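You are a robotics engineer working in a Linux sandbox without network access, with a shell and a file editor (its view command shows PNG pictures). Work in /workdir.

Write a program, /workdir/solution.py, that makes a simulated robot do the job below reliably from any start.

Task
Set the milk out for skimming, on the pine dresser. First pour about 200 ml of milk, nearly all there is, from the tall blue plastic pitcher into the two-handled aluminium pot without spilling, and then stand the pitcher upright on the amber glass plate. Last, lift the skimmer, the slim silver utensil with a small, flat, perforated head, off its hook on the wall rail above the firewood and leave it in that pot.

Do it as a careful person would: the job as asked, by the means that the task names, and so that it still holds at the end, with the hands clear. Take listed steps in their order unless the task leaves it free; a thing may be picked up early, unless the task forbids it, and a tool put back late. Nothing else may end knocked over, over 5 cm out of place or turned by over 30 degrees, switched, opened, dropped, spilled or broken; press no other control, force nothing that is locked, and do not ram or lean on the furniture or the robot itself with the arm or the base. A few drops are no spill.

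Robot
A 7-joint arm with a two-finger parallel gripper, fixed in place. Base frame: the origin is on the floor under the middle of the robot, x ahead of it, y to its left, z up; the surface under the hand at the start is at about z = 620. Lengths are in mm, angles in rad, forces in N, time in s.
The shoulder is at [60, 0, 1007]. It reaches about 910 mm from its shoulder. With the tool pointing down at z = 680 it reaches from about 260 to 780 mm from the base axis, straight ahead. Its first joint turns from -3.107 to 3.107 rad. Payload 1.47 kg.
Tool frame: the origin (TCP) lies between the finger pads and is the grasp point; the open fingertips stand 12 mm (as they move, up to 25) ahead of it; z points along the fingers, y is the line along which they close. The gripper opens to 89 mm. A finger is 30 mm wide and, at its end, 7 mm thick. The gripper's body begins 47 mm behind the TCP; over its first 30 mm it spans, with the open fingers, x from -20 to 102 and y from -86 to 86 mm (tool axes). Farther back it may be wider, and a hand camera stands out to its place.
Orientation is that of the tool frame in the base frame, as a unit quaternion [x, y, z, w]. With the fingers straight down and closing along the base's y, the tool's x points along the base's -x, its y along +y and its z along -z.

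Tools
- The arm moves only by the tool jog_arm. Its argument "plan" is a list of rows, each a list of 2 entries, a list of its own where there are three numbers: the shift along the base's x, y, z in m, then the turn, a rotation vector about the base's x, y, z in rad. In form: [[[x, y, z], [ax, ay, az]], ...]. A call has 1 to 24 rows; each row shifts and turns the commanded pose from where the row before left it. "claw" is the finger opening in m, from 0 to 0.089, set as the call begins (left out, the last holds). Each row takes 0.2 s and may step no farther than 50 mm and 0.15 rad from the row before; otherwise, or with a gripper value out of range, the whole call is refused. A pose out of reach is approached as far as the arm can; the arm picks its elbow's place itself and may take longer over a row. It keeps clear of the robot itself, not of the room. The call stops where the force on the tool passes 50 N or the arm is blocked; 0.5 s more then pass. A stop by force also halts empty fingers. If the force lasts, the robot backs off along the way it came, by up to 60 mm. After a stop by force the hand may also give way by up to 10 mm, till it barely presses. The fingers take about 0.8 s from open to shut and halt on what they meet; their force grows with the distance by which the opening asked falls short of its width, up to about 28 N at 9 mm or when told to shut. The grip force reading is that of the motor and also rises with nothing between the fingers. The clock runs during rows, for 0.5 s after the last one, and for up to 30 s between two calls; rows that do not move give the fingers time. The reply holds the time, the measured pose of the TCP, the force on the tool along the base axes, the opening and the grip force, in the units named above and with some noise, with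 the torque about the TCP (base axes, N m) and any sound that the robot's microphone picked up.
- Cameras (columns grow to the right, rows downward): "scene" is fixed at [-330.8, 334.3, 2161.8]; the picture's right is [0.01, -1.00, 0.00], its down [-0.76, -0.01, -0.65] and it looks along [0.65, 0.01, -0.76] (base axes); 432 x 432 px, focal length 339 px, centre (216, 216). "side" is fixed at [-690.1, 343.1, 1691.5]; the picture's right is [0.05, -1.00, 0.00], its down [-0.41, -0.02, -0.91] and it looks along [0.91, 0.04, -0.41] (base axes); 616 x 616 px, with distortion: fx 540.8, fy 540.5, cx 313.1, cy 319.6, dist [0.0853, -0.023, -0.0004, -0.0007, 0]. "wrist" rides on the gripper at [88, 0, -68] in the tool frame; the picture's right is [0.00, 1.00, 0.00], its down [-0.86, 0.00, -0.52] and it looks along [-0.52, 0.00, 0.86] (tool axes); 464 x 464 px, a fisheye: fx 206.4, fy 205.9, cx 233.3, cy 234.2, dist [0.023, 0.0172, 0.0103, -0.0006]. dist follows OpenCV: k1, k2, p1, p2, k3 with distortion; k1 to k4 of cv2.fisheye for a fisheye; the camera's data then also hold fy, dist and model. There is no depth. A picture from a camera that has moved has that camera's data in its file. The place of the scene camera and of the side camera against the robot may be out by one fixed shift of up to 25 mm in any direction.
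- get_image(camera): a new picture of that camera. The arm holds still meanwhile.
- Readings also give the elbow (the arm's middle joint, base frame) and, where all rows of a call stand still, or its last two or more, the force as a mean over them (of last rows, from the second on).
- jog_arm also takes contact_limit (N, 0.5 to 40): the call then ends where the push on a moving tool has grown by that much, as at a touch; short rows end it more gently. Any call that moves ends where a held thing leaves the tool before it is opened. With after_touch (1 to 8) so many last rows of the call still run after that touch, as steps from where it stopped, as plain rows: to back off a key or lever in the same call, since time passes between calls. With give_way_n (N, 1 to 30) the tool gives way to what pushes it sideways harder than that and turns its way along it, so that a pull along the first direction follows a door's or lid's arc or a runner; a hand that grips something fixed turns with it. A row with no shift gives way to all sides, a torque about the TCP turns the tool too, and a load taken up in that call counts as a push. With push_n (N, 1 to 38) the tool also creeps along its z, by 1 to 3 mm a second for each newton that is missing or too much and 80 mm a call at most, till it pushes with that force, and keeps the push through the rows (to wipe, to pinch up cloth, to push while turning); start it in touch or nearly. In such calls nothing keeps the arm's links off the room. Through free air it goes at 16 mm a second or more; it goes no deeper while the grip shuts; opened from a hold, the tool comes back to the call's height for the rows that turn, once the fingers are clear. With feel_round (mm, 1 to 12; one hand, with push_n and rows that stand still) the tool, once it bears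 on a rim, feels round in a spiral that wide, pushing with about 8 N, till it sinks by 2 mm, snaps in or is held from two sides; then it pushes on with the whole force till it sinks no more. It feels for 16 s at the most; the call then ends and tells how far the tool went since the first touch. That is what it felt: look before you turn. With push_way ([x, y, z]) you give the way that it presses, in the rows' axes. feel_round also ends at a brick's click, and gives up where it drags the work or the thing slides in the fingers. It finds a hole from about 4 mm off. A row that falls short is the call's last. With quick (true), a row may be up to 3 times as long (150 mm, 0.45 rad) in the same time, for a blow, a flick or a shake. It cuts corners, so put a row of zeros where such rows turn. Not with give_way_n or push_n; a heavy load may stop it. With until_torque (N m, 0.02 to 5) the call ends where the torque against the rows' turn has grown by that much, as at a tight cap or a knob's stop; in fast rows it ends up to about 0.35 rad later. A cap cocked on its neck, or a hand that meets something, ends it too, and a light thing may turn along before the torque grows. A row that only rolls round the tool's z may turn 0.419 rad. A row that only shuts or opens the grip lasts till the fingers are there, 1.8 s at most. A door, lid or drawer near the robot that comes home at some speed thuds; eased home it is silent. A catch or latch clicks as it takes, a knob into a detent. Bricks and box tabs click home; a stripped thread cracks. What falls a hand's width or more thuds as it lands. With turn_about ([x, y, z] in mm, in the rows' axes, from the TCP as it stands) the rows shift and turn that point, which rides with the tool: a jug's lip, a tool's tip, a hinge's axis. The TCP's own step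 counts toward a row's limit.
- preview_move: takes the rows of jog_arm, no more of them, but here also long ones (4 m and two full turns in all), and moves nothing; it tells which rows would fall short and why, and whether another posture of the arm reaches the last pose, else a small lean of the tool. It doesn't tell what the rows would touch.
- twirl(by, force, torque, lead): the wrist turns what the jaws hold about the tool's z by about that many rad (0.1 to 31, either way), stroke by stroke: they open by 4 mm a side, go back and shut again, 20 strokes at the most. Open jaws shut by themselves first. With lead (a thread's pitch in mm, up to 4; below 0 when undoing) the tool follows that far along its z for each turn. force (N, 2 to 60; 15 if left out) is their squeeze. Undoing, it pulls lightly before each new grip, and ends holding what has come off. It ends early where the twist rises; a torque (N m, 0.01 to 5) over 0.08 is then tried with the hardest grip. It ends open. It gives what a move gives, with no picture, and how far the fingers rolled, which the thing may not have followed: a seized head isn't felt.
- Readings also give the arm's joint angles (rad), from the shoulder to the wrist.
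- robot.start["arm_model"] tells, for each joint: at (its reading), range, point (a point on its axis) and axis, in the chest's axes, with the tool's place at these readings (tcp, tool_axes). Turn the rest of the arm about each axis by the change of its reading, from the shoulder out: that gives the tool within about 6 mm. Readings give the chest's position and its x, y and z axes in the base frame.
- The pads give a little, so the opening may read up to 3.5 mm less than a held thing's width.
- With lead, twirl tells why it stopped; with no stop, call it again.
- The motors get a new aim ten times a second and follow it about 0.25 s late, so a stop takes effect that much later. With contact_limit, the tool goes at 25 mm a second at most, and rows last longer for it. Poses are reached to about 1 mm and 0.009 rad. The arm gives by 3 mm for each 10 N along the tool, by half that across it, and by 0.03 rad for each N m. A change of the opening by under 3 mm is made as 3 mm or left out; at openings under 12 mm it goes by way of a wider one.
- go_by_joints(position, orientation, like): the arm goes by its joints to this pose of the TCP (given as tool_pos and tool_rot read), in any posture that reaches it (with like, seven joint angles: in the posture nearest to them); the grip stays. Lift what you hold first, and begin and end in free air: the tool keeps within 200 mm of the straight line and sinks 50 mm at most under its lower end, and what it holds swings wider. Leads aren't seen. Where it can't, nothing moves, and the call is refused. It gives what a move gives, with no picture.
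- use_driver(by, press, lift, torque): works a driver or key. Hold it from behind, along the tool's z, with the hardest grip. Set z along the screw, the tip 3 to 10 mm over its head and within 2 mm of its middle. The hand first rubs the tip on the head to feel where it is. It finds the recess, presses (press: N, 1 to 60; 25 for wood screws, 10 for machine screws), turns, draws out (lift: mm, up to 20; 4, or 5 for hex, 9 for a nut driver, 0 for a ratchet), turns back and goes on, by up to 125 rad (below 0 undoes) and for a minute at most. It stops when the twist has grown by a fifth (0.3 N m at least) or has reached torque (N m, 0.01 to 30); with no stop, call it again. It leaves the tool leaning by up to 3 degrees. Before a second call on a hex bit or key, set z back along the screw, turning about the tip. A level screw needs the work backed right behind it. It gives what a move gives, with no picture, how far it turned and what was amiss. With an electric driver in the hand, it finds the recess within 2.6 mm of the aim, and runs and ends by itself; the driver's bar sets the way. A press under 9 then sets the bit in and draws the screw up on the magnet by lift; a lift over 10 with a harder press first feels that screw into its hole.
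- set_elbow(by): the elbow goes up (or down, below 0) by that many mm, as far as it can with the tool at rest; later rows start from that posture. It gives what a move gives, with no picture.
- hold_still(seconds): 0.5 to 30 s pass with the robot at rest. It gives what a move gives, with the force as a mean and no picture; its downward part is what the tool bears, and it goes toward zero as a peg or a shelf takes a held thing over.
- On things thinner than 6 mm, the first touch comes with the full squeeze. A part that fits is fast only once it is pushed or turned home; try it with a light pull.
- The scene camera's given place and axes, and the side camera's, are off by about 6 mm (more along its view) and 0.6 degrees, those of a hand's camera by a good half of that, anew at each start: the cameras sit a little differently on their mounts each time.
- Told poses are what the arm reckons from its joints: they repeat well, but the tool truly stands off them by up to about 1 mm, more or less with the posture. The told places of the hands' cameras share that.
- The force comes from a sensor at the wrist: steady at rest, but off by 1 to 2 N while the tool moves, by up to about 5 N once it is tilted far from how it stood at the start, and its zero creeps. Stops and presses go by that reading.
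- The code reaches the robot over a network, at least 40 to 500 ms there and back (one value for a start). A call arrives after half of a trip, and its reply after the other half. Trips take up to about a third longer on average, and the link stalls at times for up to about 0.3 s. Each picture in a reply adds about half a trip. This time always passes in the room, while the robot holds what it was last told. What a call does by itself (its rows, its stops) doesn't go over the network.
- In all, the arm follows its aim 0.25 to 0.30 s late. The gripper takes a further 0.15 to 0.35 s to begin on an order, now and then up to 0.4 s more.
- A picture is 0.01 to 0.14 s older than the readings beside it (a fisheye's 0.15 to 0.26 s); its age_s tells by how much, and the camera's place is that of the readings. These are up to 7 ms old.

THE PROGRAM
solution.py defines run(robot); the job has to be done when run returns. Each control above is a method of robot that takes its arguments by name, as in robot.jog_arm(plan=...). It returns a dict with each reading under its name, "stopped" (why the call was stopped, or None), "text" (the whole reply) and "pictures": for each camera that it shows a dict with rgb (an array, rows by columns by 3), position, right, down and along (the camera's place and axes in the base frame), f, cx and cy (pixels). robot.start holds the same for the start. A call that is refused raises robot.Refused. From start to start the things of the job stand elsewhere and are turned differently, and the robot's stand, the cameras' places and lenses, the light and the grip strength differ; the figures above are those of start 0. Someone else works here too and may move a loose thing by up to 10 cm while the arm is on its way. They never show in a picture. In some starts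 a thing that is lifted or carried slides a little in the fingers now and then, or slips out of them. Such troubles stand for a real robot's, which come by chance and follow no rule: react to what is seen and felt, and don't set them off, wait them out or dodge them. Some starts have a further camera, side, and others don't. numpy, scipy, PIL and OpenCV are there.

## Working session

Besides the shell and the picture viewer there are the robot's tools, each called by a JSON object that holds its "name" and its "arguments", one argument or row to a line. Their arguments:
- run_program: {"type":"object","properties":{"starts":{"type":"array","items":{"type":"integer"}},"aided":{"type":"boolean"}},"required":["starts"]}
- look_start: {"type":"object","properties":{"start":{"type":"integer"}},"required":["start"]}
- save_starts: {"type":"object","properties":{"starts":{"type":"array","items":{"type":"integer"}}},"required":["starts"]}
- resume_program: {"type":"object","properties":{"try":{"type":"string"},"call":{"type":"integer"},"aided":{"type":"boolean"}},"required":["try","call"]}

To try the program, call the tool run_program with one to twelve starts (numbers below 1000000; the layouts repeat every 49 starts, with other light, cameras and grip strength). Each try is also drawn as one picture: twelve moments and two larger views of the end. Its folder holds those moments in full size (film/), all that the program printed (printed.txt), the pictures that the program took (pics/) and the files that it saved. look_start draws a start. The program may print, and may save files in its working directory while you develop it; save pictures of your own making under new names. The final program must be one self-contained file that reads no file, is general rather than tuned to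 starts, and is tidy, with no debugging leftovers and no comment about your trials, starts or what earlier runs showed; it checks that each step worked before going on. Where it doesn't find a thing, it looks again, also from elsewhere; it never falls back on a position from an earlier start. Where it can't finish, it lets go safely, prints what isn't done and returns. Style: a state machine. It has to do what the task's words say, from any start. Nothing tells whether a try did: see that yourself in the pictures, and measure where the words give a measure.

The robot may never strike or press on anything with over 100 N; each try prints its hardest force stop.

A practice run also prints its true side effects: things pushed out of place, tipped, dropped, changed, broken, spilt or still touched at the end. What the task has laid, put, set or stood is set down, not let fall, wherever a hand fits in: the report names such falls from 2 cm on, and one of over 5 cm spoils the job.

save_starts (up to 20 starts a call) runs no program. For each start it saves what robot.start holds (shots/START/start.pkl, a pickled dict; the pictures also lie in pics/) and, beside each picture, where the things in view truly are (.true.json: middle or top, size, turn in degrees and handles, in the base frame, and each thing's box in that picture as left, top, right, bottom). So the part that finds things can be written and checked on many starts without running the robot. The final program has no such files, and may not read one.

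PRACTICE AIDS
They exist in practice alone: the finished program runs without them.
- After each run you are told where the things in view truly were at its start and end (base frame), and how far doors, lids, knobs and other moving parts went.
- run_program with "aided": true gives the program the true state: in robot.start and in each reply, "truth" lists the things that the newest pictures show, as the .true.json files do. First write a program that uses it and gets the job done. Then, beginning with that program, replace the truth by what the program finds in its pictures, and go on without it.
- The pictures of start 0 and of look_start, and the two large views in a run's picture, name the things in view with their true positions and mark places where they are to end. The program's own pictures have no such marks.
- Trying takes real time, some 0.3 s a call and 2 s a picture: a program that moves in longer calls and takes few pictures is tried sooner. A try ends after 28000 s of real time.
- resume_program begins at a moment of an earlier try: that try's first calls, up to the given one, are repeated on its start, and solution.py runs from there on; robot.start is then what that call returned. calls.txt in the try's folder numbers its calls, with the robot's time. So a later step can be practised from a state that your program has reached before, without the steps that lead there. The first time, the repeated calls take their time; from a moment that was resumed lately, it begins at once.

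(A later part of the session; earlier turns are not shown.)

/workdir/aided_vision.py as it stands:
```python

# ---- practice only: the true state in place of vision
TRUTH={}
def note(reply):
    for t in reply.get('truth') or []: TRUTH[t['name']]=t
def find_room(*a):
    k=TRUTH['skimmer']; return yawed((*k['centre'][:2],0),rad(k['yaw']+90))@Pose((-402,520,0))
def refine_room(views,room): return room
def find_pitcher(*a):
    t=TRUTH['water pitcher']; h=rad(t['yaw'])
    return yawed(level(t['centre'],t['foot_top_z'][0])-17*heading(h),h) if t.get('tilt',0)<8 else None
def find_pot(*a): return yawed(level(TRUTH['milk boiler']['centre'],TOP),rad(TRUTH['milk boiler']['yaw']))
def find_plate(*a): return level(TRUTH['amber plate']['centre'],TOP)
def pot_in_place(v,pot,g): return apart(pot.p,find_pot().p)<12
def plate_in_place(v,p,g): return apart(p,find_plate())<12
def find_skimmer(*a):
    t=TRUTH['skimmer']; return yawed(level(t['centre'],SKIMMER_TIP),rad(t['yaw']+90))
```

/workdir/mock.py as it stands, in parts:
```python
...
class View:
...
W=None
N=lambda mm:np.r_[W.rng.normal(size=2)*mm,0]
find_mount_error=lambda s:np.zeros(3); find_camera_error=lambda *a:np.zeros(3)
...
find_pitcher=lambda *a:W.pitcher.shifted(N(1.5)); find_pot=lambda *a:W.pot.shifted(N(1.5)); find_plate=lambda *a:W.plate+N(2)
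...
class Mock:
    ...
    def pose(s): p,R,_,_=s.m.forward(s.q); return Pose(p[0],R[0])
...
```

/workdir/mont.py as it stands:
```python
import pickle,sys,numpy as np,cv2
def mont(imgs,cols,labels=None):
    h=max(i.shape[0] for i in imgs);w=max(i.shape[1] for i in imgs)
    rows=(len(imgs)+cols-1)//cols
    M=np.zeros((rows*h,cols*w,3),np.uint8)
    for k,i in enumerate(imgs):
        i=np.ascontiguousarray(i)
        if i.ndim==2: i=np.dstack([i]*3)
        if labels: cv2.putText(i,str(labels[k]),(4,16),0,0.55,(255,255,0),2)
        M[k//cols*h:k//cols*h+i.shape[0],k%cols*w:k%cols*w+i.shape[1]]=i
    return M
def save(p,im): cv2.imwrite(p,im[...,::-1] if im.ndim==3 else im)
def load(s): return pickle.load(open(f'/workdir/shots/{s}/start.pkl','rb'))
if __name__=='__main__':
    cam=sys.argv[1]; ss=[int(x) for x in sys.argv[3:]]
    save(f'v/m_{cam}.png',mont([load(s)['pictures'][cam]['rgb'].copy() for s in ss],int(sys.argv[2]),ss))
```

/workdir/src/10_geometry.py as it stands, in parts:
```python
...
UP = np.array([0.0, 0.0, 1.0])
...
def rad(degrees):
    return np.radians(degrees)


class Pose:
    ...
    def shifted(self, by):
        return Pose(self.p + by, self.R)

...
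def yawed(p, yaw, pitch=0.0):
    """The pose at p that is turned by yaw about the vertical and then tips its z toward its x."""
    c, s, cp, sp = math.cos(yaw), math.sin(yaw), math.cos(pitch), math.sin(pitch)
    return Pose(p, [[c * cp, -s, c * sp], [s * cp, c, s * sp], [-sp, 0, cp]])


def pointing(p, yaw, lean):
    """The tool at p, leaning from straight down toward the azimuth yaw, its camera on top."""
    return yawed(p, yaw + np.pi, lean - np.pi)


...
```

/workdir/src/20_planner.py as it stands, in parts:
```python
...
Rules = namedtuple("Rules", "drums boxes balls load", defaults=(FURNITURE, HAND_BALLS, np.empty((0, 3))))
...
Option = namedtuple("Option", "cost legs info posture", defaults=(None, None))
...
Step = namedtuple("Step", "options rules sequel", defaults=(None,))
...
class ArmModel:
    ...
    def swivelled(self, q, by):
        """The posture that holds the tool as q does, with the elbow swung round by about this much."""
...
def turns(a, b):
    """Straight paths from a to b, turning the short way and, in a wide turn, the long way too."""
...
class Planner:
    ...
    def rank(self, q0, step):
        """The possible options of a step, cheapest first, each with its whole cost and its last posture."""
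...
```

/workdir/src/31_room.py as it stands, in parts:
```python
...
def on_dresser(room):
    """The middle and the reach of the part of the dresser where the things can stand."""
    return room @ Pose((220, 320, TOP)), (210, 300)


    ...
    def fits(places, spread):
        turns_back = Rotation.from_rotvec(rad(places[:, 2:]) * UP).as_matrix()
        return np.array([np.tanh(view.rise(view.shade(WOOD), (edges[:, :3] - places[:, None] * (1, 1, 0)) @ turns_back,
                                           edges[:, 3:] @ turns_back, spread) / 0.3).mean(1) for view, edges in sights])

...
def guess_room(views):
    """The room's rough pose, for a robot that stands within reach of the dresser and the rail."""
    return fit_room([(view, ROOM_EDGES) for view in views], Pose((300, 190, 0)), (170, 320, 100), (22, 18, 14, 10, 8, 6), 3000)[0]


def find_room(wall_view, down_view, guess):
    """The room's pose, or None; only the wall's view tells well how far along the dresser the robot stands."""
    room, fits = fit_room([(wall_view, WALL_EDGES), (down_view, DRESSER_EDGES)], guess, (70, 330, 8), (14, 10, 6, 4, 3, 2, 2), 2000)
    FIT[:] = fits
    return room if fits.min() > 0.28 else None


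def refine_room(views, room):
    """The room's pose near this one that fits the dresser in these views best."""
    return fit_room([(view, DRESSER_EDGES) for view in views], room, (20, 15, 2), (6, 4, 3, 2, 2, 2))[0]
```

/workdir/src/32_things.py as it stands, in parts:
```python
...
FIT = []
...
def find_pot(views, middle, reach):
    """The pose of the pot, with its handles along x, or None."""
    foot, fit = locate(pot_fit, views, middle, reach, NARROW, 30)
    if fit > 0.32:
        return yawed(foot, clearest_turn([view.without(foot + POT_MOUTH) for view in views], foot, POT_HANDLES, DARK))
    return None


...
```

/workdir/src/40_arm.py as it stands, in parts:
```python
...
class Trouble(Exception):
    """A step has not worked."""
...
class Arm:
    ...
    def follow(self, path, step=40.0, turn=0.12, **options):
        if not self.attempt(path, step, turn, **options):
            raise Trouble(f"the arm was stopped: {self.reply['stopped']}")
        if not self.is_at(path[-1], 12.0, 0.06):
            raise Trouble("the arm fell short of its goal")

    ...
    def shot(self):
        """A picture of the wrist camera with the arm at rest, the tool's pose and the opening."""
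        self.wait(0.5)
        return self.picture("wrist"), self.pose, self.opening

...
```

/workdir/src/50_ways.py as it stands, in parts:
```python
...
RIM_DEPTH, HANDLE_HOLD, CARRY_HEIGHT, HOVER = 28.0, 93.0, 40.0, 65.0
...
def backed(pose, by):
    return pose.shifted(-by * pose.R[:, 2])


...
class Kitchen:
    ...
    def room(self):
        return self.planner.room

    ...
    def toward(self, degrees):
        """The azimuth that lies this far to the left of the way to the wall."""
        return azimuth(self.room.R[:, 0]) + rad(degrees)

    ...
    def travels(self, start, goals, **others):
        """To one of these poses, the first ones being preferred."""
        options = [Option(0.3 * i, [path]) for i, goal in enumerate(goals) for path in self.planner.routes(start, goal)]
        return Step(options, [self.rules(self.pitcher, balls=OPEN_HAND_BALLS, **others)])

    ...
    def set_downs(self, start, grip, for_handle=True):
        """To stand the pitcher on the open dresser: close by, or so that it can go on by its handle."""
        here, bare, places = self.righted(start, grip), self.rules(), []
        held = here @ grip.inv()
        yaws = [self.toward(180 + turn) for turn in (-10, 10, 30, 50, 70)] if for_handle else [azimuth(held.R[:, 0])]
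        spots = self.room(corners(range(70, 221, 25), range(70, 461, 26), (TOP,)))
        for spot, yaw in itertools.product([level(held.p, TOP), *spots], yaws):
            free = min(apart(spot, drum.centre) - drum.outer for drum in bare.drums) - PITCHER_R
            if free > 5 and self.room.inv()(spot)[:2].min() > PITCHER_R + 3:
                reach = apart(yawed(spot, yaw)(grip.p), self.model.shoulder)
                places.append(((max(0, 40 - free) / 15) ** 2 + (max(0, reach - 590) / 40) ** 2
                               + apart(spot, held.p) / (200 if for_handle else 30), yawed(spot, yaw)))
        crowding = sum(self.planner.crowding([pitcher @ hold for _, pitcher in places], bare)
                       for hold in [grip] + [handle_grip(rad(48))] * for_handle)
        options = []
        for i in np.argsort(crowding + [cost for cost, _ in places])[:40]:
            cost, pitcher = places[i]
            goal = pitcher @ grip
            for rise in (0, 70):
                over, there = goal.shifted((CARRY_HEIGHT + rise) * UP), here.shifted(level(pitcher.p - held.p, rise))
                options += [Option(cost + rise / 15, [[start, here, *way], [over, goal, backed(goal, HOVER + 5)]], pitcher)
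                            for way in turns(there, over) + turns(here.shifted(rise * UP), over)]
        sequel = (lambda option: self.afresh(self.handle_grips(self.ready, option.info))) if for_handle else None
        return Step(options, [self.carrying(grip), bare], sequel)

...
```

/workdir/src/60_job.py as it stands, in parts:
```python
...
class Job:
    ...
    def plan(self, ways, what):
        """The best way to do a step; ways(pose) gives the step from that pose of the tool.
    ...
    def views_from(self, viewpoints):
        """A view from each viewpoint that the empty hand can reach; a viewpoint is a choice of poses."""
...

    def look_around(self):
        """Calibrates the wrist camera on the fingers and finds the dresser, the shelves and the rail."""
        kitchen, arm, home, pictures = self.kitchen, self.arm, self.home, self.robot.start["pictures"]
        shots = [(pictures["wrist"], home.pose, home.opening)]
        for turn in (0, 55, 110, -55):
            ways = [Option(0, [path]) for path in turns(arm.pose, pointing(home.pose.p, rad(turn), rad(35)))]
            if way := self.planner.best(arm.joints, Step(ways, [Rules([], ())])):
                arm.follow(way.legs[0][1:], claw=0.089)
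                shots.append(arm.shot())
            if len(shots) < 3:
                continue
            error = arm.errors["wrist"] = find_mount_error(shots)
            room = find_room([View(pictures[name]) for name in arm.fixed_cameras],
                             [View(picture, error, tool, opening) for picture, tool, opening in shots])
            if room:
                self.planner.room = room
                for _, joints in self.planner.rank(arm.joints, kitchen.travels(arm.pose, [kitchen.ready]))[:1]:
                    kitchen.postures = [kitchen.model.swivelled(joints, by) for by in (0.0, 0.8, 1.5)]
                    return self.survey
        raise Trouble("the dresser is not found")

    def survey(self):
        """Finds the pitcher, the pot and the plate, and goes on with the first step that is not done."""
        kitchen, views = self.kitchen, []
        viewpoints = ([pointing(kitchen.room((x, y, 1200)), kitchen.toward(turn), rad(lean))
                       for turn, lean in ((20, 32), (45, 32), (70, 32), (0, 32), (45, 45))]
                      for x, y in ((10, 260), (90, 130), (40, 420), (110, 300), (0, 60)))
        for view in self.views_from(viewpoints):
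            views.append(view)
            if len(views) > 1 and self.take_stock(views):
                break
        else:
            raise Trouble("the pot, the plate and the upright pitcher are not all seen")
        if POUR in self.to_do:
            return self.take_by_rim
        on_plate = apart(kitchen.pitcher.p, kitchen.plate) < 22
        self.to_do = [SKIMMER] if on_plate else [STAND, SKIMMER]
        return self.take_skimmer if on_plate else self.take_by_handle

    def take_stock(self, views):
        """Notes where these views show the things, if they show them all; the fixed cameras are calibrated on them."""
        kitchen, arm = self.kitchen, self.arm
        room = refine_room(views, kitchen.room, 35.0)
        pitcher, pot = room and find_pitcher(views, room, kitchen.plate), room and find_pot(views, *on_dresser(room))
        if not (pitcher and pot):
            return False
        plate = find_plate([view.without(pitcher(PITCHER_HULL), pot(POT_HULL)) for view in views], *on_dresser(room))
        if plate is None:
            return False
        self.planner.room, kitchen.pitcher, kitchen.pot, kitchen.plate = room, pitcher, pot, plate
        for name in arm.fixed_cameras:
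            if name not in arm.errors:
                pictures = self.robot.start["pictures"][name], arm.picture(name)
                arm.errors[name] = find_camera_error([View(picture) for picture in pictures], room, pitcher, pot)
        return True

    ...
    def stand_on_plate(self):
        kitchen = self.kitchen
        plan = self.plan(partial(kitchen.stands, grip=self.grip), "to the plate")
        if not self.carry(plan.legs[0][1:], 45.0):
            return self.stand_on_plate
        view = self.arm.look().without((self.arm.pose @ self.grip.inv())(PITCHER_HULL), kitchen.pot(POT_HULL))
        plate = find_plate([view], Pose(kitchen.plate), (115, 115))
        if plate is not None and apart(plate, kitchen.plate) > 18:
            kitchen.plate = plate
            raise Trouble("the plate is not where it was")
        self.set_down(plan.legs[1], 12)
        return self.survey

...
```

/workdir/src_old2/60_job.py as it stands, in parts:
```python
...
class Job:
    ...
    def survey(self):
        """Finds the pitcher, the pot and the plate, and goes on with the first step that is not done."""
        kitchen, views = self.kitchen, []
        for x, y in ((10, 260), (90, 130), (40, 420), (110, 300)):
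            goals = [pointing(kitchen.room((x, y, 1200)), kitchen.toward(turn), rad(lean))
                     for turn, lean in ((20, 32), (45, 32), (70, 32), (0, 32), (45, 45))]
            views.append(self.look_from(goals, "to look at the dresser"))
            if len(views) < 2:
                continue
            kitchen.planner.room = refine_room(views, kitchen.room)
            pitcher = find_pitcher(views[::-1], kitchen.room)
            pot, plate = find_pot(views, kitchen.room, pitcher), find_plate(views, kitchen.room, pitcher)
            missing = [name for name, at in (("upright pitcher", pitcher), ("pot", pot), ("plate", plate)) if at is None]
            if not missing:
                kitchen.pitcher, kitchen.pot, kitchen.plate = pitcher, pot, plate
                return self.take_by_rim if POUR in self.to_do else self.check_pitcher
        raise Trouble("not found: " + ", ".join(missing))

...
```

```bash
cd /workdir && cat mock.py ds.py dbg_tail.py build.sh tr.sh
```

```text
"""Kinematic stand-in for the robot with a tiny world: mock.py [mode] layouts...  modes: plain, move (things shifted), events"""
import sys,time,io,contextlib,glob,os
os.environ['OMP_NUM_THREADS']='1'
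G=globals()
for f in sorted(glob.glob('src/*.py')): exec(compile(open(f).read(),f,'exec'),G)
import tab2
from mont import load
np.set_printoptions(precision=2,suppress=True,linewidth=170)
class View:
    def __init__(s,pic,err=None,tool=None,w=None): s.tool=tool; s.at=tool and tool(CAMERA_AT)
    def without(s,*a): return s
W=None
N=lambda mm:np.r_[W.rng.normal(size=2)*mm,0]
find_mount_error=lambda s:np.zeros(3); find_camera_error=lambda *a:np.zeros(3)
find_room=lambda a,b:W.room@yawed(N(8),W.rng.normal()*.01); refine_room=lambda *a:W.room@yawed(N(2),0)
find_pitcher=lambda *a:W.pitcher.shifted(N(1.5)); find_pot=lambda *a:W.pot.shifted(N(1.5)); find_plate=lambda *a:W.plate+N(2)
find_skimmer=lambda *a,**k:W.skimmer; skimmer_in_pot=lambda v,p:apart(W.skimmer((0,0,45)),W.pot.p)<60
held_pitcher=lambda v,g:W.grip if W.slid else g
held_skimmer=held_pitcher
class Mock:
    class Refused(Exception): pass
    def __init__(s,n,mode):
        s.rng=np.random.default_rng(n); T=tab2.truth(n%49); s.mode=mode
        s.start=load(n%49); s.m=ArmModel(s.start); s.q=np.array(s.m.at)[None]; s.w=89; s.calls=0; s.pics=0; s.out=[]
        k=T['skimmer']; s.room=yawed((*k['centre'][:2],0),rad(k['yaw']+90))@Pose((-402,520,0)); s.skimmer=s.room@Pose((402,-520,SKIMMER_TIP))
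        t=T['water pitcher']; h=rad(t['yaw']); s.pitcher=yawed(level(t['centre'],TOP)-17*heading(h),h)
        t=T['milk boiler']; s.pot=yawed(level(t['centre'],TOP),rad(t['yaw'])); s.plate=level(T['amber plate']['centre'],TOP)
        s.held=s.grip=None; s.slid=False; s.milk=s.rng.uniform(195,260); s.fill=s.milk; s.when=s.rng.integers(8,220) if mode=='events' else -1
        if mode=='move': s.move()
    def move(s):
        what=s.rng.choice(['pitcher','pot','plate'] if s.held!='pitcher' else ['pot','plate'])
        for _ in range(200):
            d=s.rng.uniform(50,100)*heading(s.rng.uniform(0,6.28)); P={'pitcher':s.pitcher.p,'pot':s.pot.p,'plate':s.plate}; R={'pitcher':70,'pot':100,'plate':108}
            new=P[what]+d; x,y,_=s.room.inv()(new); r={'pitcher':55,'pot':78,'plate':108}[what]
            if r<x<463-r and y>r and all(apart(new,P[o])>R[o]+R[what] for o in P if o!=what) and apart(s.pitcher.p,s.plate)>60:
                setattr(s,what,new if what=='plate' else getattr(s,what).shifted(d)); s.out.append(f'<{what} to {x:.0f},{y:.0f}>'); return
    @property
    def pose(s): p,R,_,_=s.m.forward(s.q); return Pose(p[0],R[0])
    def rep(s,**k):
        P=s.pose; s.calls+=1
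        if s.calls==s.when: s.move()
        return {'tool_pos':P.p,'tool_rot':Rotation.from_matrix(P.R).as_quat(),'joint angles':s.q[0],'gripper_width':s.w,'stopped':None,'wrist_force':[0,0,-s.milk*.0101+s.rng.normal()*.22],**k}
    def jog_arm(s,plan,claw=None,contact_limit=None):
        P=s.pose
        if claw==0:
            s.w=0; s.slid=False
            for what,w in(('pitcher',6),('skimmer',18)):
                g=getattr(s,what).inv()@P
                if np.linalg.norm(g.p[:2])<(100 if w==6 else 20) and 0<g.p[2]<(140 if w==6 else 330): s.held,s.grip,s.w=what,g,w
        elif claw:
            s.w=claw*1000
            if s.held=='pitcher': s.drop()
            s.held=None
        p,R=P.p[None],P.R[None]
        for d,w in plan:
            assert np.linalg.norm(d)<=.05 and np.linalg.norm(w)<=.15
            for _ in range(3):
                p=p+np.array(d)*1000/3; R=Rotation.from_rotvec(np.array(w)/3).as_matrix()@R
                for _ in range(2): s.q,off=s.m.step_toward(s.q,p,R)
            if s.held:
                setattr(s,s.held,s.pose@s.grip.inv())
                if s.held=='pitcher':
                    tilt=np.degrees(np.arccos(min(1,s.pitcher.R[2,2]))); s.milk=min(s.milk,np.interp(tilt,[60,*TILTS],[400,*MILK_KEPT])); low=s.pitcher(PITCHER_POINTS)[:,2].min()
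                else: low=s.skimmer(SKIMMER_POINTS)[:,2].min()
                if contact_limit and d[2]<0 and low<TOP+(4 if s.held=='skimmer' or apart(s.pitcher.p,s.plate)<60 else 0): return s.rep(stopped='touch')
                if s.mode=='events' and np.linalg.norm(d)>.008 and s.rng.random()<.025:
                    s.slid=True; s.out.append('<slide>'); s.grip=s.grip.shifted(s.rng.uniform(4,12)*UP)@yawed((0,0,0),0,rad(s.rng.uniform(-8,3)))
                    if s.held=='pitcher' and s.grip.p[2]>138 and tilt<20: s.drop(); s.held=None; s.w=0; s.out.append('<slip>'); return s.rep(stopped='left')
        return s.rep()
    def drop(s): s.pitcher=yawed(level(s.pitcher.p,TOP+5*(apart(s.pitcher.p,s.plate)<60)),azimuth(s.pitcher.R[:,0]))
    def go_by_joints(s,like,**k): s.out.append(f'[J{np.abs(s.q-like).max():.1f}]'); s.q=np.array([like]); return s.rep()
    def hold_still(s,seconds): return s.rep()
    def get_image(s,camera): s.pics+=1; return {'pictures':{camera:None}}
class J(Job):
    def __init__(s,r): Job.__init__(s,r); s.out=r.out
    def plan(s,ways,what):
        try: c=Job.plan(s,ways,what)
        except Trouble as e: s.out.append('FAIL('+what+')'); raise
        if 'look' not in what or c.cost>3: s.out.append(f'{what.split()[-1][:4]} {c.cost:.0f}'+(f' L{np.degrees(np.arccos(c.info.R[2,2])):.0f}' if what=='to the pot' else ''))
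        return c
def one(a):
    global W
    n,mode=a; t0=time.time(); W=Mock(n,mode); j=J(W); o=io.StringIO()
    with contextlib.redirect_stdout(o): j.run()
    tr=[l[:70] for l in o.getvalue().split('\n') if ': ' in l and 'no clear' not in l]
    return f"{n} {' '.join(j.out)} {time.time()-t0:.0f}s p{W.pics} ml{W.fill-W.milk:.0f} {tr or ''}"
if __name__=='__main__':
    import multiprocessing as mp
    with mp.Pool(2) as p:
        for l in p.imap(one,[(int(x),sys.argv[1]) for x in sys.argv[2:] or range(49)]): print(l,flush=True)
"""dataset helpers for the vision work"""
import glob,sys,os,time,pickle
G=globals()
for f in ['src/10_geometry.py','src/20_planner.py']+sorted(glob.glob('src/3*.py')): exec(compile(open(f).read(),f,'exec'),G)
import tab2
from scipy.optimize import least_squares
from mont import mont,save,load
from logs import loadrun
np.set_printoptions(precision=1,suppress=True,linewidth=170)
def tpose(e): return Pose(e['tool_pos'],Rotation.from_quat(e['tool_rot']).as_matrix())
def view(e,me=(0,0,0)): return View(e['pic'],me,tpose(e),e['w']) if e['cam']=='wrist' else View(e['pic'])
def T(e,name):
    for t in e['truth'] or []:
        if name in t['name']: return t
def true_room(things):
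    k=[t for t in things if t['name']=='skimmer'][0]; return yawed((*k['centre'][:2],0),rad(k['yaw']+90))@Pose((-402,520,0))
def true_pitcher(t): h=rad(t['yaw']); return yawed(level(t['centre'],t['centre'][2]-70)-17*heading(h),h)
def runs(*ns):
    for d in sorted(glob.glob('runs/*/log.pkl')):
        d=d[:-8]; n=int(d[5:8])
        if (n in ns if ns else n>=9):
            s,L=loadrun(d)
            yield d[5:].replace('_start','/'),s,L
def tag(e): return e['tag'].split('/')[-1]
def start_views(s):
    tool=tpose(s); return [View(p,(0,0,0),tool,s['gripper_width']) if c=='wrist' else View(p) for c,p in s['pictures'].items()]
def draw(im,v,pts,c=(0,255,0),sc=1):
    for u in v.project(np.reshape(pts,(-1,3))): cv2.circle(im,tuple(((u+.5)*sc-.5).round().astype(int).tolist()),1 if sc>1 else 0,c,-1)
def mount(name,L):
    f='v/mount.pkl'; C=pickle.load(open(f,'rb')) if os.path.exists(f) else {}
    if name not in C:
        C[name]=find_mount_error([(e['pic'],tpose(e),e['w']) for e in L if e['cam']=='wrist' and e['w']>87][:3]); pickle.dump(C,open(f,'wb'))
    return C[name]
def rect(v,c,z,half,step=1.5,R=np.eye(3)):
    u=np.arange(half,-half,-step); P=level(c,z)+u[:,None,None]*R[:,0]+u[None,:,None]*R[:,1]; uv=v.project(P).astype(np.float32)
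    im=cv2.remap(np.clip(np.sqrt((np.exp(v.logs)-12).clip(0)/255)*330-50,0,255).astype(np.uint8),uv[...,0],uv[...,1],cv2.INTER_CUBIC); im[cv2.remap(v.clear,uv[...,0],uv[...,1],cv2.INTER_NEAREST)==0]//=3
    return im
def slid(grip,x): return grip@yawed((x[0],0,x[1]),0,rad(x[2]))
def holds(L):
    """(i, kind, grip at grasp, true slide x) for each picture of the held pitcher"""
    grip=None; out=[]
    for i,e in enumerate(L):
        if e['cam']!='wrist': continue
        t=T(e,'pitcher')
        if tag(e)=='pitcher_in_place':
            tool=tpose(e); P=true_pitcher(t); kind='rim' if 'rim' in e['tag'] else 'handle'
            goal=tool.shifted(-70*UP) if kind=='rim' else Pose(tool((0,0,65)),tool.R)
            grip=P.inv()@goal; x=np.zeros(6)
        elif grip and e['w']<15 and t:
            def pose(x): return tpose(e)@(grip@Pose((x[0],x[3],x[1]),Rotation.from_rotvec(rad(np.array([x[4],x[2],x[5]]))).as_matrix())).inv()
            def res(x):
                P=pose(x); zs=P(np.vstack([ring(50,0,36),ring(50,140,36),HANDLE_LINE+(5,0,0)]))[:,2]
                return np.r_[P((17,0,70))-t['centre'],1.5*(np.degrees(np.arccos(P.R[2,2]))-t['tilt']),.3*np.degrees(wrap(azimuth(P.R[:,0])-rad(t['yaw']))),x[:3]*.02,x[3:]*.25]
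            x=min((least_squares(res,x0) for x0 in (x,x+[0,0,8,0,0,0],x-[0,0,8,0,0,0])),key=lambda f:f.cost).x
            out.append((i,kind,grip,x.copy(),pose(x)))
        elif e['w']>30: grip=None
    return out
def the_room(L): return true_room([T(e,'skimmer') for e in L if T(e,'skimmer')])
def pmap(f,pat='runs/01[1-9]*'):
    import multiprocessing as mp
    G['_f']=f
    with mp.Pool(2) as p:
        for o in p.imap(_one,[d[:-8] for d in sorted(glob.glob(pat+'/log.pkl'))]):
            if o: print(o,flush=True)
def _one(d):
    s,L=loadrun(d); n=d[5:].replace('_start','/')
    for e in L: e['run']=n
    me=find_mount_error([(e['pic'],tpose(e),e['w']) for e in L if e['cam']=='wrist' and e['w']>87][:2])
    o=G['_f'](n,L,me); return o and f"{n:7} {o}"
def pick(L,*tags,cam='wrist'): return [e for e in L if tag(e) in tags and (cam is None or e['cam']==cam)]


# ---- practice only: logs every call and picture
import pickle, sys, time, traceback
_run = run
class _Proxy:
    def __init__(s, robot):
        s._r = robot; s.Refused = robot.Refused; s.start = robot.start; s.log = []; s.trace = []; s.last = robot.start; s.n = 0
        s.seen = {}
        s._pics(robot.start, 'start')
    def _pics(s, rep, tag):
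        if 'note' in globals(): note(rep)
        for cam, pic in (rep.get('pictures') or {}).items():
            pic = dict(pic); pic['png'] = cv2.imencode('.png', pic.pop('rgb'))[1]
            s.log.append(dict(tag=tag, cam=cam, pic=pic, call=s.n, truth=rep.get('truth'), tool_pos=s.last['tool_pos'], tool_rot=s.last['tool_rot'],
                              w=s.last['gripper_width'], q=s.last['joint angles']))
        for t in rep.get('truth') or []:
            if t['name'] not in ('water pitcher', 'milk boiler', 'amber plate', 'skimmer'): continue
            o = s.seen.get(t['name']); s.seen[t['name']] = t
            if not o or np.abs(np.subtract(o['centre'], t['centre'])).max() > 1.5:
                s.trace.append(f"      truth {t['name']} {t['centre']} yaw {t.get('yaw')} tilt {t.get('tilt')} z {t.get('foot_top_z')}")
    def __getattr__(s, name):
        f = getattr(s._r, name)
        def call(**k):
            tags = [fr.name for fr in traceback.extract_stack()[:-1] if fr.name not in ('run', '<module>', 'shot', 'wait', 'picture', 'views_from', 'fixed_views', '<listcomp>', 'jog', 'attempt', 'look', '_run', '_run_code', '_run_module_as_main', 'follow')]
            tag = '/'.join(tags[-2:])
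            rep = f(**k); s.n += 1
            if 'tool_pos' in rep: s.last = rep
            opt = {a: b for a, b in k.items() if a != 'plan'}
            s.trace.append(f"{s.n} t{rep.get('t', 0):.0f} {tag} {name[:3]}{len(k.get('plan', []))} {opt or ''} p{np.round(s.last['tool_pos'])} w{s.last['gripper_width']} g{s.last['grasp_force']} F{s.last.get('mean force', s.last['wrist_force'])} T{s.last['ft_torque']} {rep.get('stopped') or ''} {rep.get('sound') or ''}"
                           + (' ' + ' | '.join(l for l in rep['text'].split('\n') if any(x in l for x in ('sound', 'heard', 'short', 'left', 'slip', 'slid'))) if 'text' in rep else ''))
            s._pics(rep, tag)
            return rep
        return call
def run(robot):
    P = _Proxy(robot); t0 = time.process_time()
    try:
        _run(P)
    except Exception:
        print(' < '.join(f'{f.name}:{f.lineno}' for f in traceback.extract_tb(sys.exc_info()[2])[:2:-1]), repr(sys.exc_info()[1]))
    finally:
        print(f'calls {P.n} pics {len(P.log)} cpu {time.process_time() - t0:.0f} t {P.last["t"]}')
        pickle.dump(dict(log=P.log, start={k: v for k, v in robot.start.items() if k != 'pictures'}), open('log.pkl', 'wb'))
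        open('trace.txt', 'w').write('\n'.join(P.trace) + '\n')
#!/bin/bash
# build.sh aided | debug | final
cd /workdir
case $1 in
 aided) cat src/[123]*.py aided_vision.py src/[456]*.py dbg_tail.py > solution.py;;
 debug) cat src/*.py dbg_tail.py > solution.py;;
 final) cat src/*.py > solution.py;;
esac
python -c "import ast;ast.parse(open('/workdir/solution.py').read())" && wc -l solution.py
#!/bin/bash
# tr.sh rundir from to [width]: compact trace
grep -v -E "get0|load jog|hol0 \{'seconds': 0.5" $1/trace.txt | sed -E "s/ +/ /g; s/\.0,/,/g; s/\.0\]/]/g; s/stopped in row/STOP/; s/the force on the tool changed.*/touch/; s/contact_limit/cl/; s/_run_module_as_main.//; s/water pitcher/pit/; s/ T\[[^]]*\]//; s/ truth//" | awk -v a=$2 -v b=$3 '/^[0-9]/{n=$1} n>=a&&n<=b' | cut -c1-${4:-150}
```

```bash
cd /workdir; cat exp_tail.py; ls -t t*.py | head -3; cat $(ls -t t*.py | head -1); ls runs | tail -30; cat logs.py
```

```text
def _look(self):
    arm=self.arm; kitchen=self.kitchen
    ways = [Option(0, [path]) for path in turns(arm.pose, pointing(self.home.pose.p, rad(55), rad(35)))]
    way = self.planner.best(arm.joints, Step(ways, [Rules([], ())]))
    arm.follow(way.legs[0][1:], claw=0.089); arm.shot(); arm.errors['wrist']=np.zeros(3)
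    if 'V' in globals(): self.planner.room=W.room
    else:
        k=[t for t in self.robot.start['truth'] if t['name']=='skimmer'][0]
        self.planner.room=yawed((*k['centre'][:2],0),rad(k['yaw']+90))@Pose((-402,520,0))
    vp=[[pointing(kitchen.room((x, y, 1400)), kitchen.toward(turn), rad(lean)) for x in (100,) for turn in (10,-15,35) for lean in (95,80)] for y in (-170,-330,0)]
    vp+=[[pointing(kitchen.room((x, y, 1200)), kitchen.toward(turn), rad(lean)) for turn, lean in ((20, 32), (45, 32), (70, 32), (0, 32), (45, 45))] for x, y in ((10, 260), (90, 130))]
    for v in self.views_from(vp):
        if 'V' in globals(): self.out.append(f'{kitchen.room.inv()(arm.pose.p)[1]:.0f}:{np.degrees(azimuth(kitchen.room.R.T@arm.pose.R[:,2])):.0f},{np.degrees(np.arccos(-arm.pose.R[2,2])):.0f}')
    self.to_do=[]
Job.look_around=_look
t1.py
t2.py
t4.py
from ds import *
def err(r,room):
    d=room.inv()@r; return np.r_[d((100,200,0))[:2]-(100,200),np.degrees(azimuth(d.R[:,0]))]
def f(n,L,me):
    room=the_room(L); W=[view(e,me) for e in L if e['cam']=='wrist']; F=[view(e) for e in L[:3] if e['cam']!='wrist']
    o=[f'{len(F)} g{err(guess_room(F+W[:2]),room)} g1{err(guess_room(F[:1]+W[:2]),room)}']
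    for w,dy in zip(W[2:5],(0,-165,165)):
        r=find_room(w,W[1],room@Pose((15,dy,0))); o.append(f'{r and err(r,room)} {np.round(np.array(FIT)*100)}')
    r=find_room(W[2],W[1],room@Pose((15,400,0))); o.append(f'F{np.round(np.array(FIT)*100)}')
    r=find_room(W[2],W[1],room@Pose((15,-400,0))); o.append(f'F{np.round(np.array(FIT)*100)}')
    o.append(f'ref{err(refine_room(W[5:7],room),room)}')
    return ' '.join(o)
np.set_printoptions(precision=0)
pmap(f,'runs/014*')
010_start5
011_start0
011_start3
011_start5
012_start11
012_start12
012_start17
012_start27
012_start35
012_start40
012_start6
012_start7
012_start8
012_start9
013_start62
013_start69
013_start76
013_start88
014_start1029
014_start1031
014_start1034
014_start1037
014_start1042
014_start1046
014_start1051
014_start1053
014_start1056
014_start1059
014_start1068
014_start1074
import pickle,cv2,numpy as np,glob
from mont import mont,save
def loadrun(d):
    if not d.startswith('runs'): d=sorted(glob.glob(f'/workdir/runs/{int(d):03d}_*'))[0]
    D=pickle.load(open(d+'/log.pkl','rb'))
    for e in D['log']: e['pic']['rgb']=cv2.imdecode(e['pic'].pop('png'),1)
    D['start']['pictures']={e['cam']:e['pic'] for e in D['log'] if e['tag']=='start'}
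    return D['start'],D['log']
if __name__=='__main__':
    import sys
    _,L=loadrun(sys.argv[1]); sc=float(sys.argv[3]); idx=[int(i) for i in sys.argv[4:]] or [i for i,e in enumerate(L) if e['cam']=='wrist']
    save('v/a.png',mont([cv2.resize(L[i]['pic']['rgb'],None,fx=sc,fy=sc,interpolation=cv2.INTER_CUBIC if sc>1 else cv2.INTER_AREA) for i in idx],int(sys.argv[2]),[f"{i} {L[i]['tag'].split('/')[-1]}" for i in idx]))
```

```bash
cd /workdir && python - <<'EOF'
import re
p='src/60_job.py'; s=open(p).read()
a=s.index('    def look_around(self):'); b=s.index('    def survey(self):')
s=s[:a]+'''    def look_around(self):
        """Calibrates the wrist camera on the fingers, and finds the dresser roughly and then from close by."""
        kitchen, arm, home, pictures = self.kitchen, self.arm, self.home, self.robot.start["pictures"]
        ways = [Option(abs(turn - 55) / 20, [path]) for turn in (55, 30, 80, 110)
                for path in turns(arm.pose, pointing(home.pose.p, rad(turn), rad(35)))]
        arm.follow(self.plan(lambda start: Step(ways, [Rules([], ())]), "to look around").legs[0][1:], claw=0.089)
        shots = [(pictures["wrist"], home.pose, home.opening), arm.shot()]
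        error = arm.errors["wrist"] = find_mount_error(shots)
        first, down = (View(picture, error, tool, opening) for picture, tool, opening in shots)
        self.planner.room = guess_room([first, down] + [View(pictures[name]) for name in arm.fixed_cameras])
        viewpoints = ([pointing(kitchen.room((100, y, 1400)), kitchen.toward(turn), rad(lean))
                       for turn, lean in itertools.product((10, -15, 35), (95, 80))] for y in (-170, -330, 0))
        for view in self.views_from(viewpoints):
            if room := find_room(view, down, kitchen.room):
                self.planner.room = room
                for _, joints in self.planner.rank(home.joints, kitchen.travels(home.pose, [kitchen.ready]))[:1]:
                    kitchen.postures = [kitchen.model.swivelled(joints, by) for by in (0.0, 0.8, 1.5)]
                    return self.survey
        raise Trouble("the dresser is not found")

'''+s[b:]
s=s.replace('''        room = refine_room(views, kitchen.room, 35.0)
        pitcher, pot = room and find_pitcher(views, room, kitchen.plate), room and find_pot(views, *on_dresser(room))
''','''        room = refine_room(views, kitchen.room)
        pitcher, pot = find_pitcher(views, room, kitchen.plate), find_pot(views, *on_dresser(room))
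''')
s=s.replace('''            kitchen.plate = plate
            raise Trouble("the plate is not where it was")
''','''            kitchen.plate = plate
            return self.stand_on_plate
''')
open(p,'w').write(s)
p='src/31_room.py'; s=open(p).read()
s=s.replace('''    FIT[:] = fits
    return room if fits.min() > 0.28 else None''','''    FIT[:] = fits
    return room if fits[0] > 0.44 else None''')
open(p,'w').write(s)
p='src/50_ways.py'; s=open(p).read()
s=s.replace('''                options += [Option(cost + rise / 15, [[start, here, *way], [over, goal, backed(goal, HOVER + 5)]], pitcher)
                            for way in turns(there, over) + turns(here.shifted(rise * UP), over)]
''','''                ways = [[start, here, *way] for way in turns(there, over) + turns(here.shifted(rise * UP), over)]
                options += [Option(cost + rise / 15, [way, [over, goal, backed(goal, HOVER + 5)]], pitcher)
                            for way in ways + [[start, over]] * (not for_handle)]
''')
open(p,'w').write(s)
p='mock.py'; s=open(p).read()
s=s.replace("find_room=lambda a,b:W.room@yawed(N(8),W.rng.normal()*.01);","guess_room=lambda a:W.room@yawed(N(20),W.rng.normal()*.03); find_room=lambda a,b,c:W.room@yawed(N(6),W.rng.normal()*.01);")
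open(p,'w').write(s)
EOF
time python mock.py plain > m1.txt; cut -c1-170 m1.txt
```

```text
0 rim 5 pour 1 asid 9 hand 8 plat 4 [J2.2] skim 17 pot 3 L27 17s p52 ml198 
1 rim 6 pour 0 asid 3 [J1.0] hand 3 plat 0 [J2.2] skim 8 pot 1 L34 11s p55 ml200 
2 rim 8 pour 2 asid 3 hand 7 plat 1 [J3.3] [J0.8] skim 18 pot 6 L20 17s p54 ml201 
3 rim 7 pour 2 asid 3 hand 3 plat 0 [J3.2] skim 12 pot 5 L34 11s p59 ml190 
4 rim 6 pour 2 asid 3 hand 6 plat 0 [J1.8] skim 10 pot 3 L34 12s p49 ml190 
5 rim 7 pour 2 asid 4 hand 3 plat 0 [J3.1] skim 11 pot 0 L42 5s p61 ml188 
6 rim 7 pour 2 asid 3 hand 8 plat 3 [J3.2] skim 9 pot 2 L34 5s p57 ml197 
7 rim 5 pour 1 asid 4 hand 3 plat 0 [J2.2] skim 8 pot 1 L34 5s p59 ml198 
8 rim 5 pour 1 asid 3 [J1.3] hand 3 plat 0 [J2.7] skim 11 pot 4 L27 7s p49 ml210 
9 rim 5 pour 0 asid 3 [J1.4] hand 2 plat 0 [J2.6] skim 8 pot 1 L34 5s p51 ml186 
10 rim 5 pour 0 asid 3 [J1.3] hand 2 plat 0 [J2.6] skim 10 pot 3 L27 6s p52 ml199 
11 rim 5 pour 0 asid 2 [J1.4] hand 2 plat 0 [J2.7] skim 13 pot 3 L34 9s p51 ml197 
12 look 4 rim 5 pour 1 asid 8 hand 8 plat 4 [J2.2] skim 18 pot 4 L34 21s p58 ml205 
13 rim 6 pour 2 asid 5 hand 6 plat 2 [J3.3] skim 13 pot 5 L34 12s p53 ml194 
14 rim 6 pour 2 asid 4 hand 7 plat 3 [J2.3] skim 12 pot 2 L27 10s p47 ml195 
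15 rim 5 pour 0 asid 2 [J2.7] hand 2 plat 0 [J2.3] skim 9 pot 3 L34 8s p53 ml200 
16 rim 5 pour 0 asid 3 hand 7 plat 1 [J2.1] skim 12 pot 3 L20 6s p56 ml197 
17 look 4 [J0.4] rim 5 pour 0 asid 9 hand 8 plat 4 [J1.8] skim 19 pot 5 L20 look 9 19s p48 ml192 
18 rim 5 pour 1 asid 3 hand 5 plat 1 [J2.0] skim 12 pot 4 L34 5s p53 ml189 
19 rim 5 pour 0 asid 3 hand 6 plat 1 [J2.1] skim 9 pot 3 L34 7s p54 ml194 
20 rim 5 pour 0 asid 2 hand 5 plat 2 [J2.8] skim 9 pot 1 L34 6s p49 ml198 
21 rim 5 pour 0 asid 3 [J1.7] hand 2 plat 0 [J2.5] skim 8 pot 1 L34 10s p56 ml197 
22 rim 6 pour 0 asid 3 hand 6 plat 1 [J3.4] skim 5 pot 0 L42 9s p53 ml198 
23 rim 5 pour 0 asid 2 [J1.4] hand 2 plat 0 [J2.7] skim 12 pot 2 L27 9s p49 ml196 
24 rim 5 pour 0 asid 3 hand 6 plat 2 [J4.0] skim 8 pot 1 L34 7s p47 ml187 
25 rim 5 pour 1 asid 6 hand 3 plat 1 [J2.3] skim 13 pot 4 L34 11s p63 ml199 
26 rim 5 pour 0 asid 2 hand 3 plat 0 [J2.8] skim 8 pot 1 L34 12s p54 ml209 
27 look 3 rim 5 pour 1 asid 8 look 3 hand 10 plat 5 [J1.8] skim 16 pot 2 L27 look 6 24s p47 ml194 
28 rim 5 pour 0 asid 8 hand 3 plat 1 [J3.4] skim 8 pot 1 L34 9s p60 ml203 
29 rim 6 pour 2 asid 3 [J1.7] hand 2 plat 0 [J2.5] skim 11 pot 3 L34 12s p57 ml198 
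30 rim 6 pour 2 asid 3 hand 7 plat 2 [J1.9] skim 11 pot 4 L34 9s p51 ml202 
31 rim 5 pour 0 asid 2 hand 4 plat 1 [J2.8] skim 7 pot 1 L34 11s p48 ml198 
32 rim 5 pour 0 asid 4 hand 6 plat 2 look 3 [J2.1] skim 11 pot 4 L34 10s p54 ml177 
33 rim 5 pour 0 asid 4 hand 7 plat 3 [J1.9] skim 13 pot 4 L34 13s p56 ml194 
34 rim 5 pour 0 asid 4 hand 4 plat 2 [J3.2] skim 8 pot 1 L34 10s p57 ml195 
35 look 4 rim 5 pour 0 asid 9 hand 5 plat 1 [J3.2] skim 18 pot 5 L20 look 11 24s p55 ml186 
36 rim 5 pour 1 asid 2 hand 7 plat 1 [J3.6] skim 14 pot 4 L34 13s p55 ml193 
37 rim 5 pour 1 asid 3 hand 5 plat 2 [J2.7] skim 11 pot 3 L20 10s p47 ml190 
38 rim 5 pour 0 asid 3 hand 9 plat 1 [J3.2] skim 8 pot 1 L34 10s p57 ml185 
39 rim 6 pour 2 asid 4 hand 6 plat 3 [J3.3] skim 25 pot 17 L20 22s p52 ml190 
40 rim 5 pour 0 asid 3 [J1.3] hand 3 plat 0 [J2.6] skim 11 pot 4 L20 9s p46 ml187 
41 rim 5 pour 0 asid 3 [J1.2] hand 2 plat 0 [J2.3] skim 8 pot 1 L34 9s p55 ml202 
42 rim 5 pour 0 asid 3 hand 10 plat 2 look 5 [J1.9] skim 12 pot 4 L34 8s p51 ml202 
43 rim 5 pour 0 asid 3 hand 11 plat 3 look 4 [J1.8] skim 11 pot 4 L34 7s p52 ml199 
44 rim 5 pour 0 asid 3 [J1.4] hand 2 plat 0 [J2.6] skim 13 pot 3 L27 12s p53 ml188 
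45 rim 6 pour 2 asid 4 hand 8 plat 2 [J2.0] skim 12 pot 7 L27 15s p48 ml193 
46 rim 5 pour 0 asid 3 hand 3 plat 0 [J3.6] skim 10 pot 4 L20 look 3 9s p49 ml193 
47 rim 5 pour 0 asid 2 hand 3 plat 0 [J3.7] skim 8 pot 1 L34 9s p49 ml195 
48 look 3 rim 5 pour 1 asid 9 [J0.6] hand 9 plat 4 [J2.0] skim 18 pot 4 L34 23s p59 ml204 
real	4m39.840s
user	8m34.247s
sys	0m0.904s
```

```bash
cd /workdir && ./build.sh debug
```

```text
1515 solution.py
```

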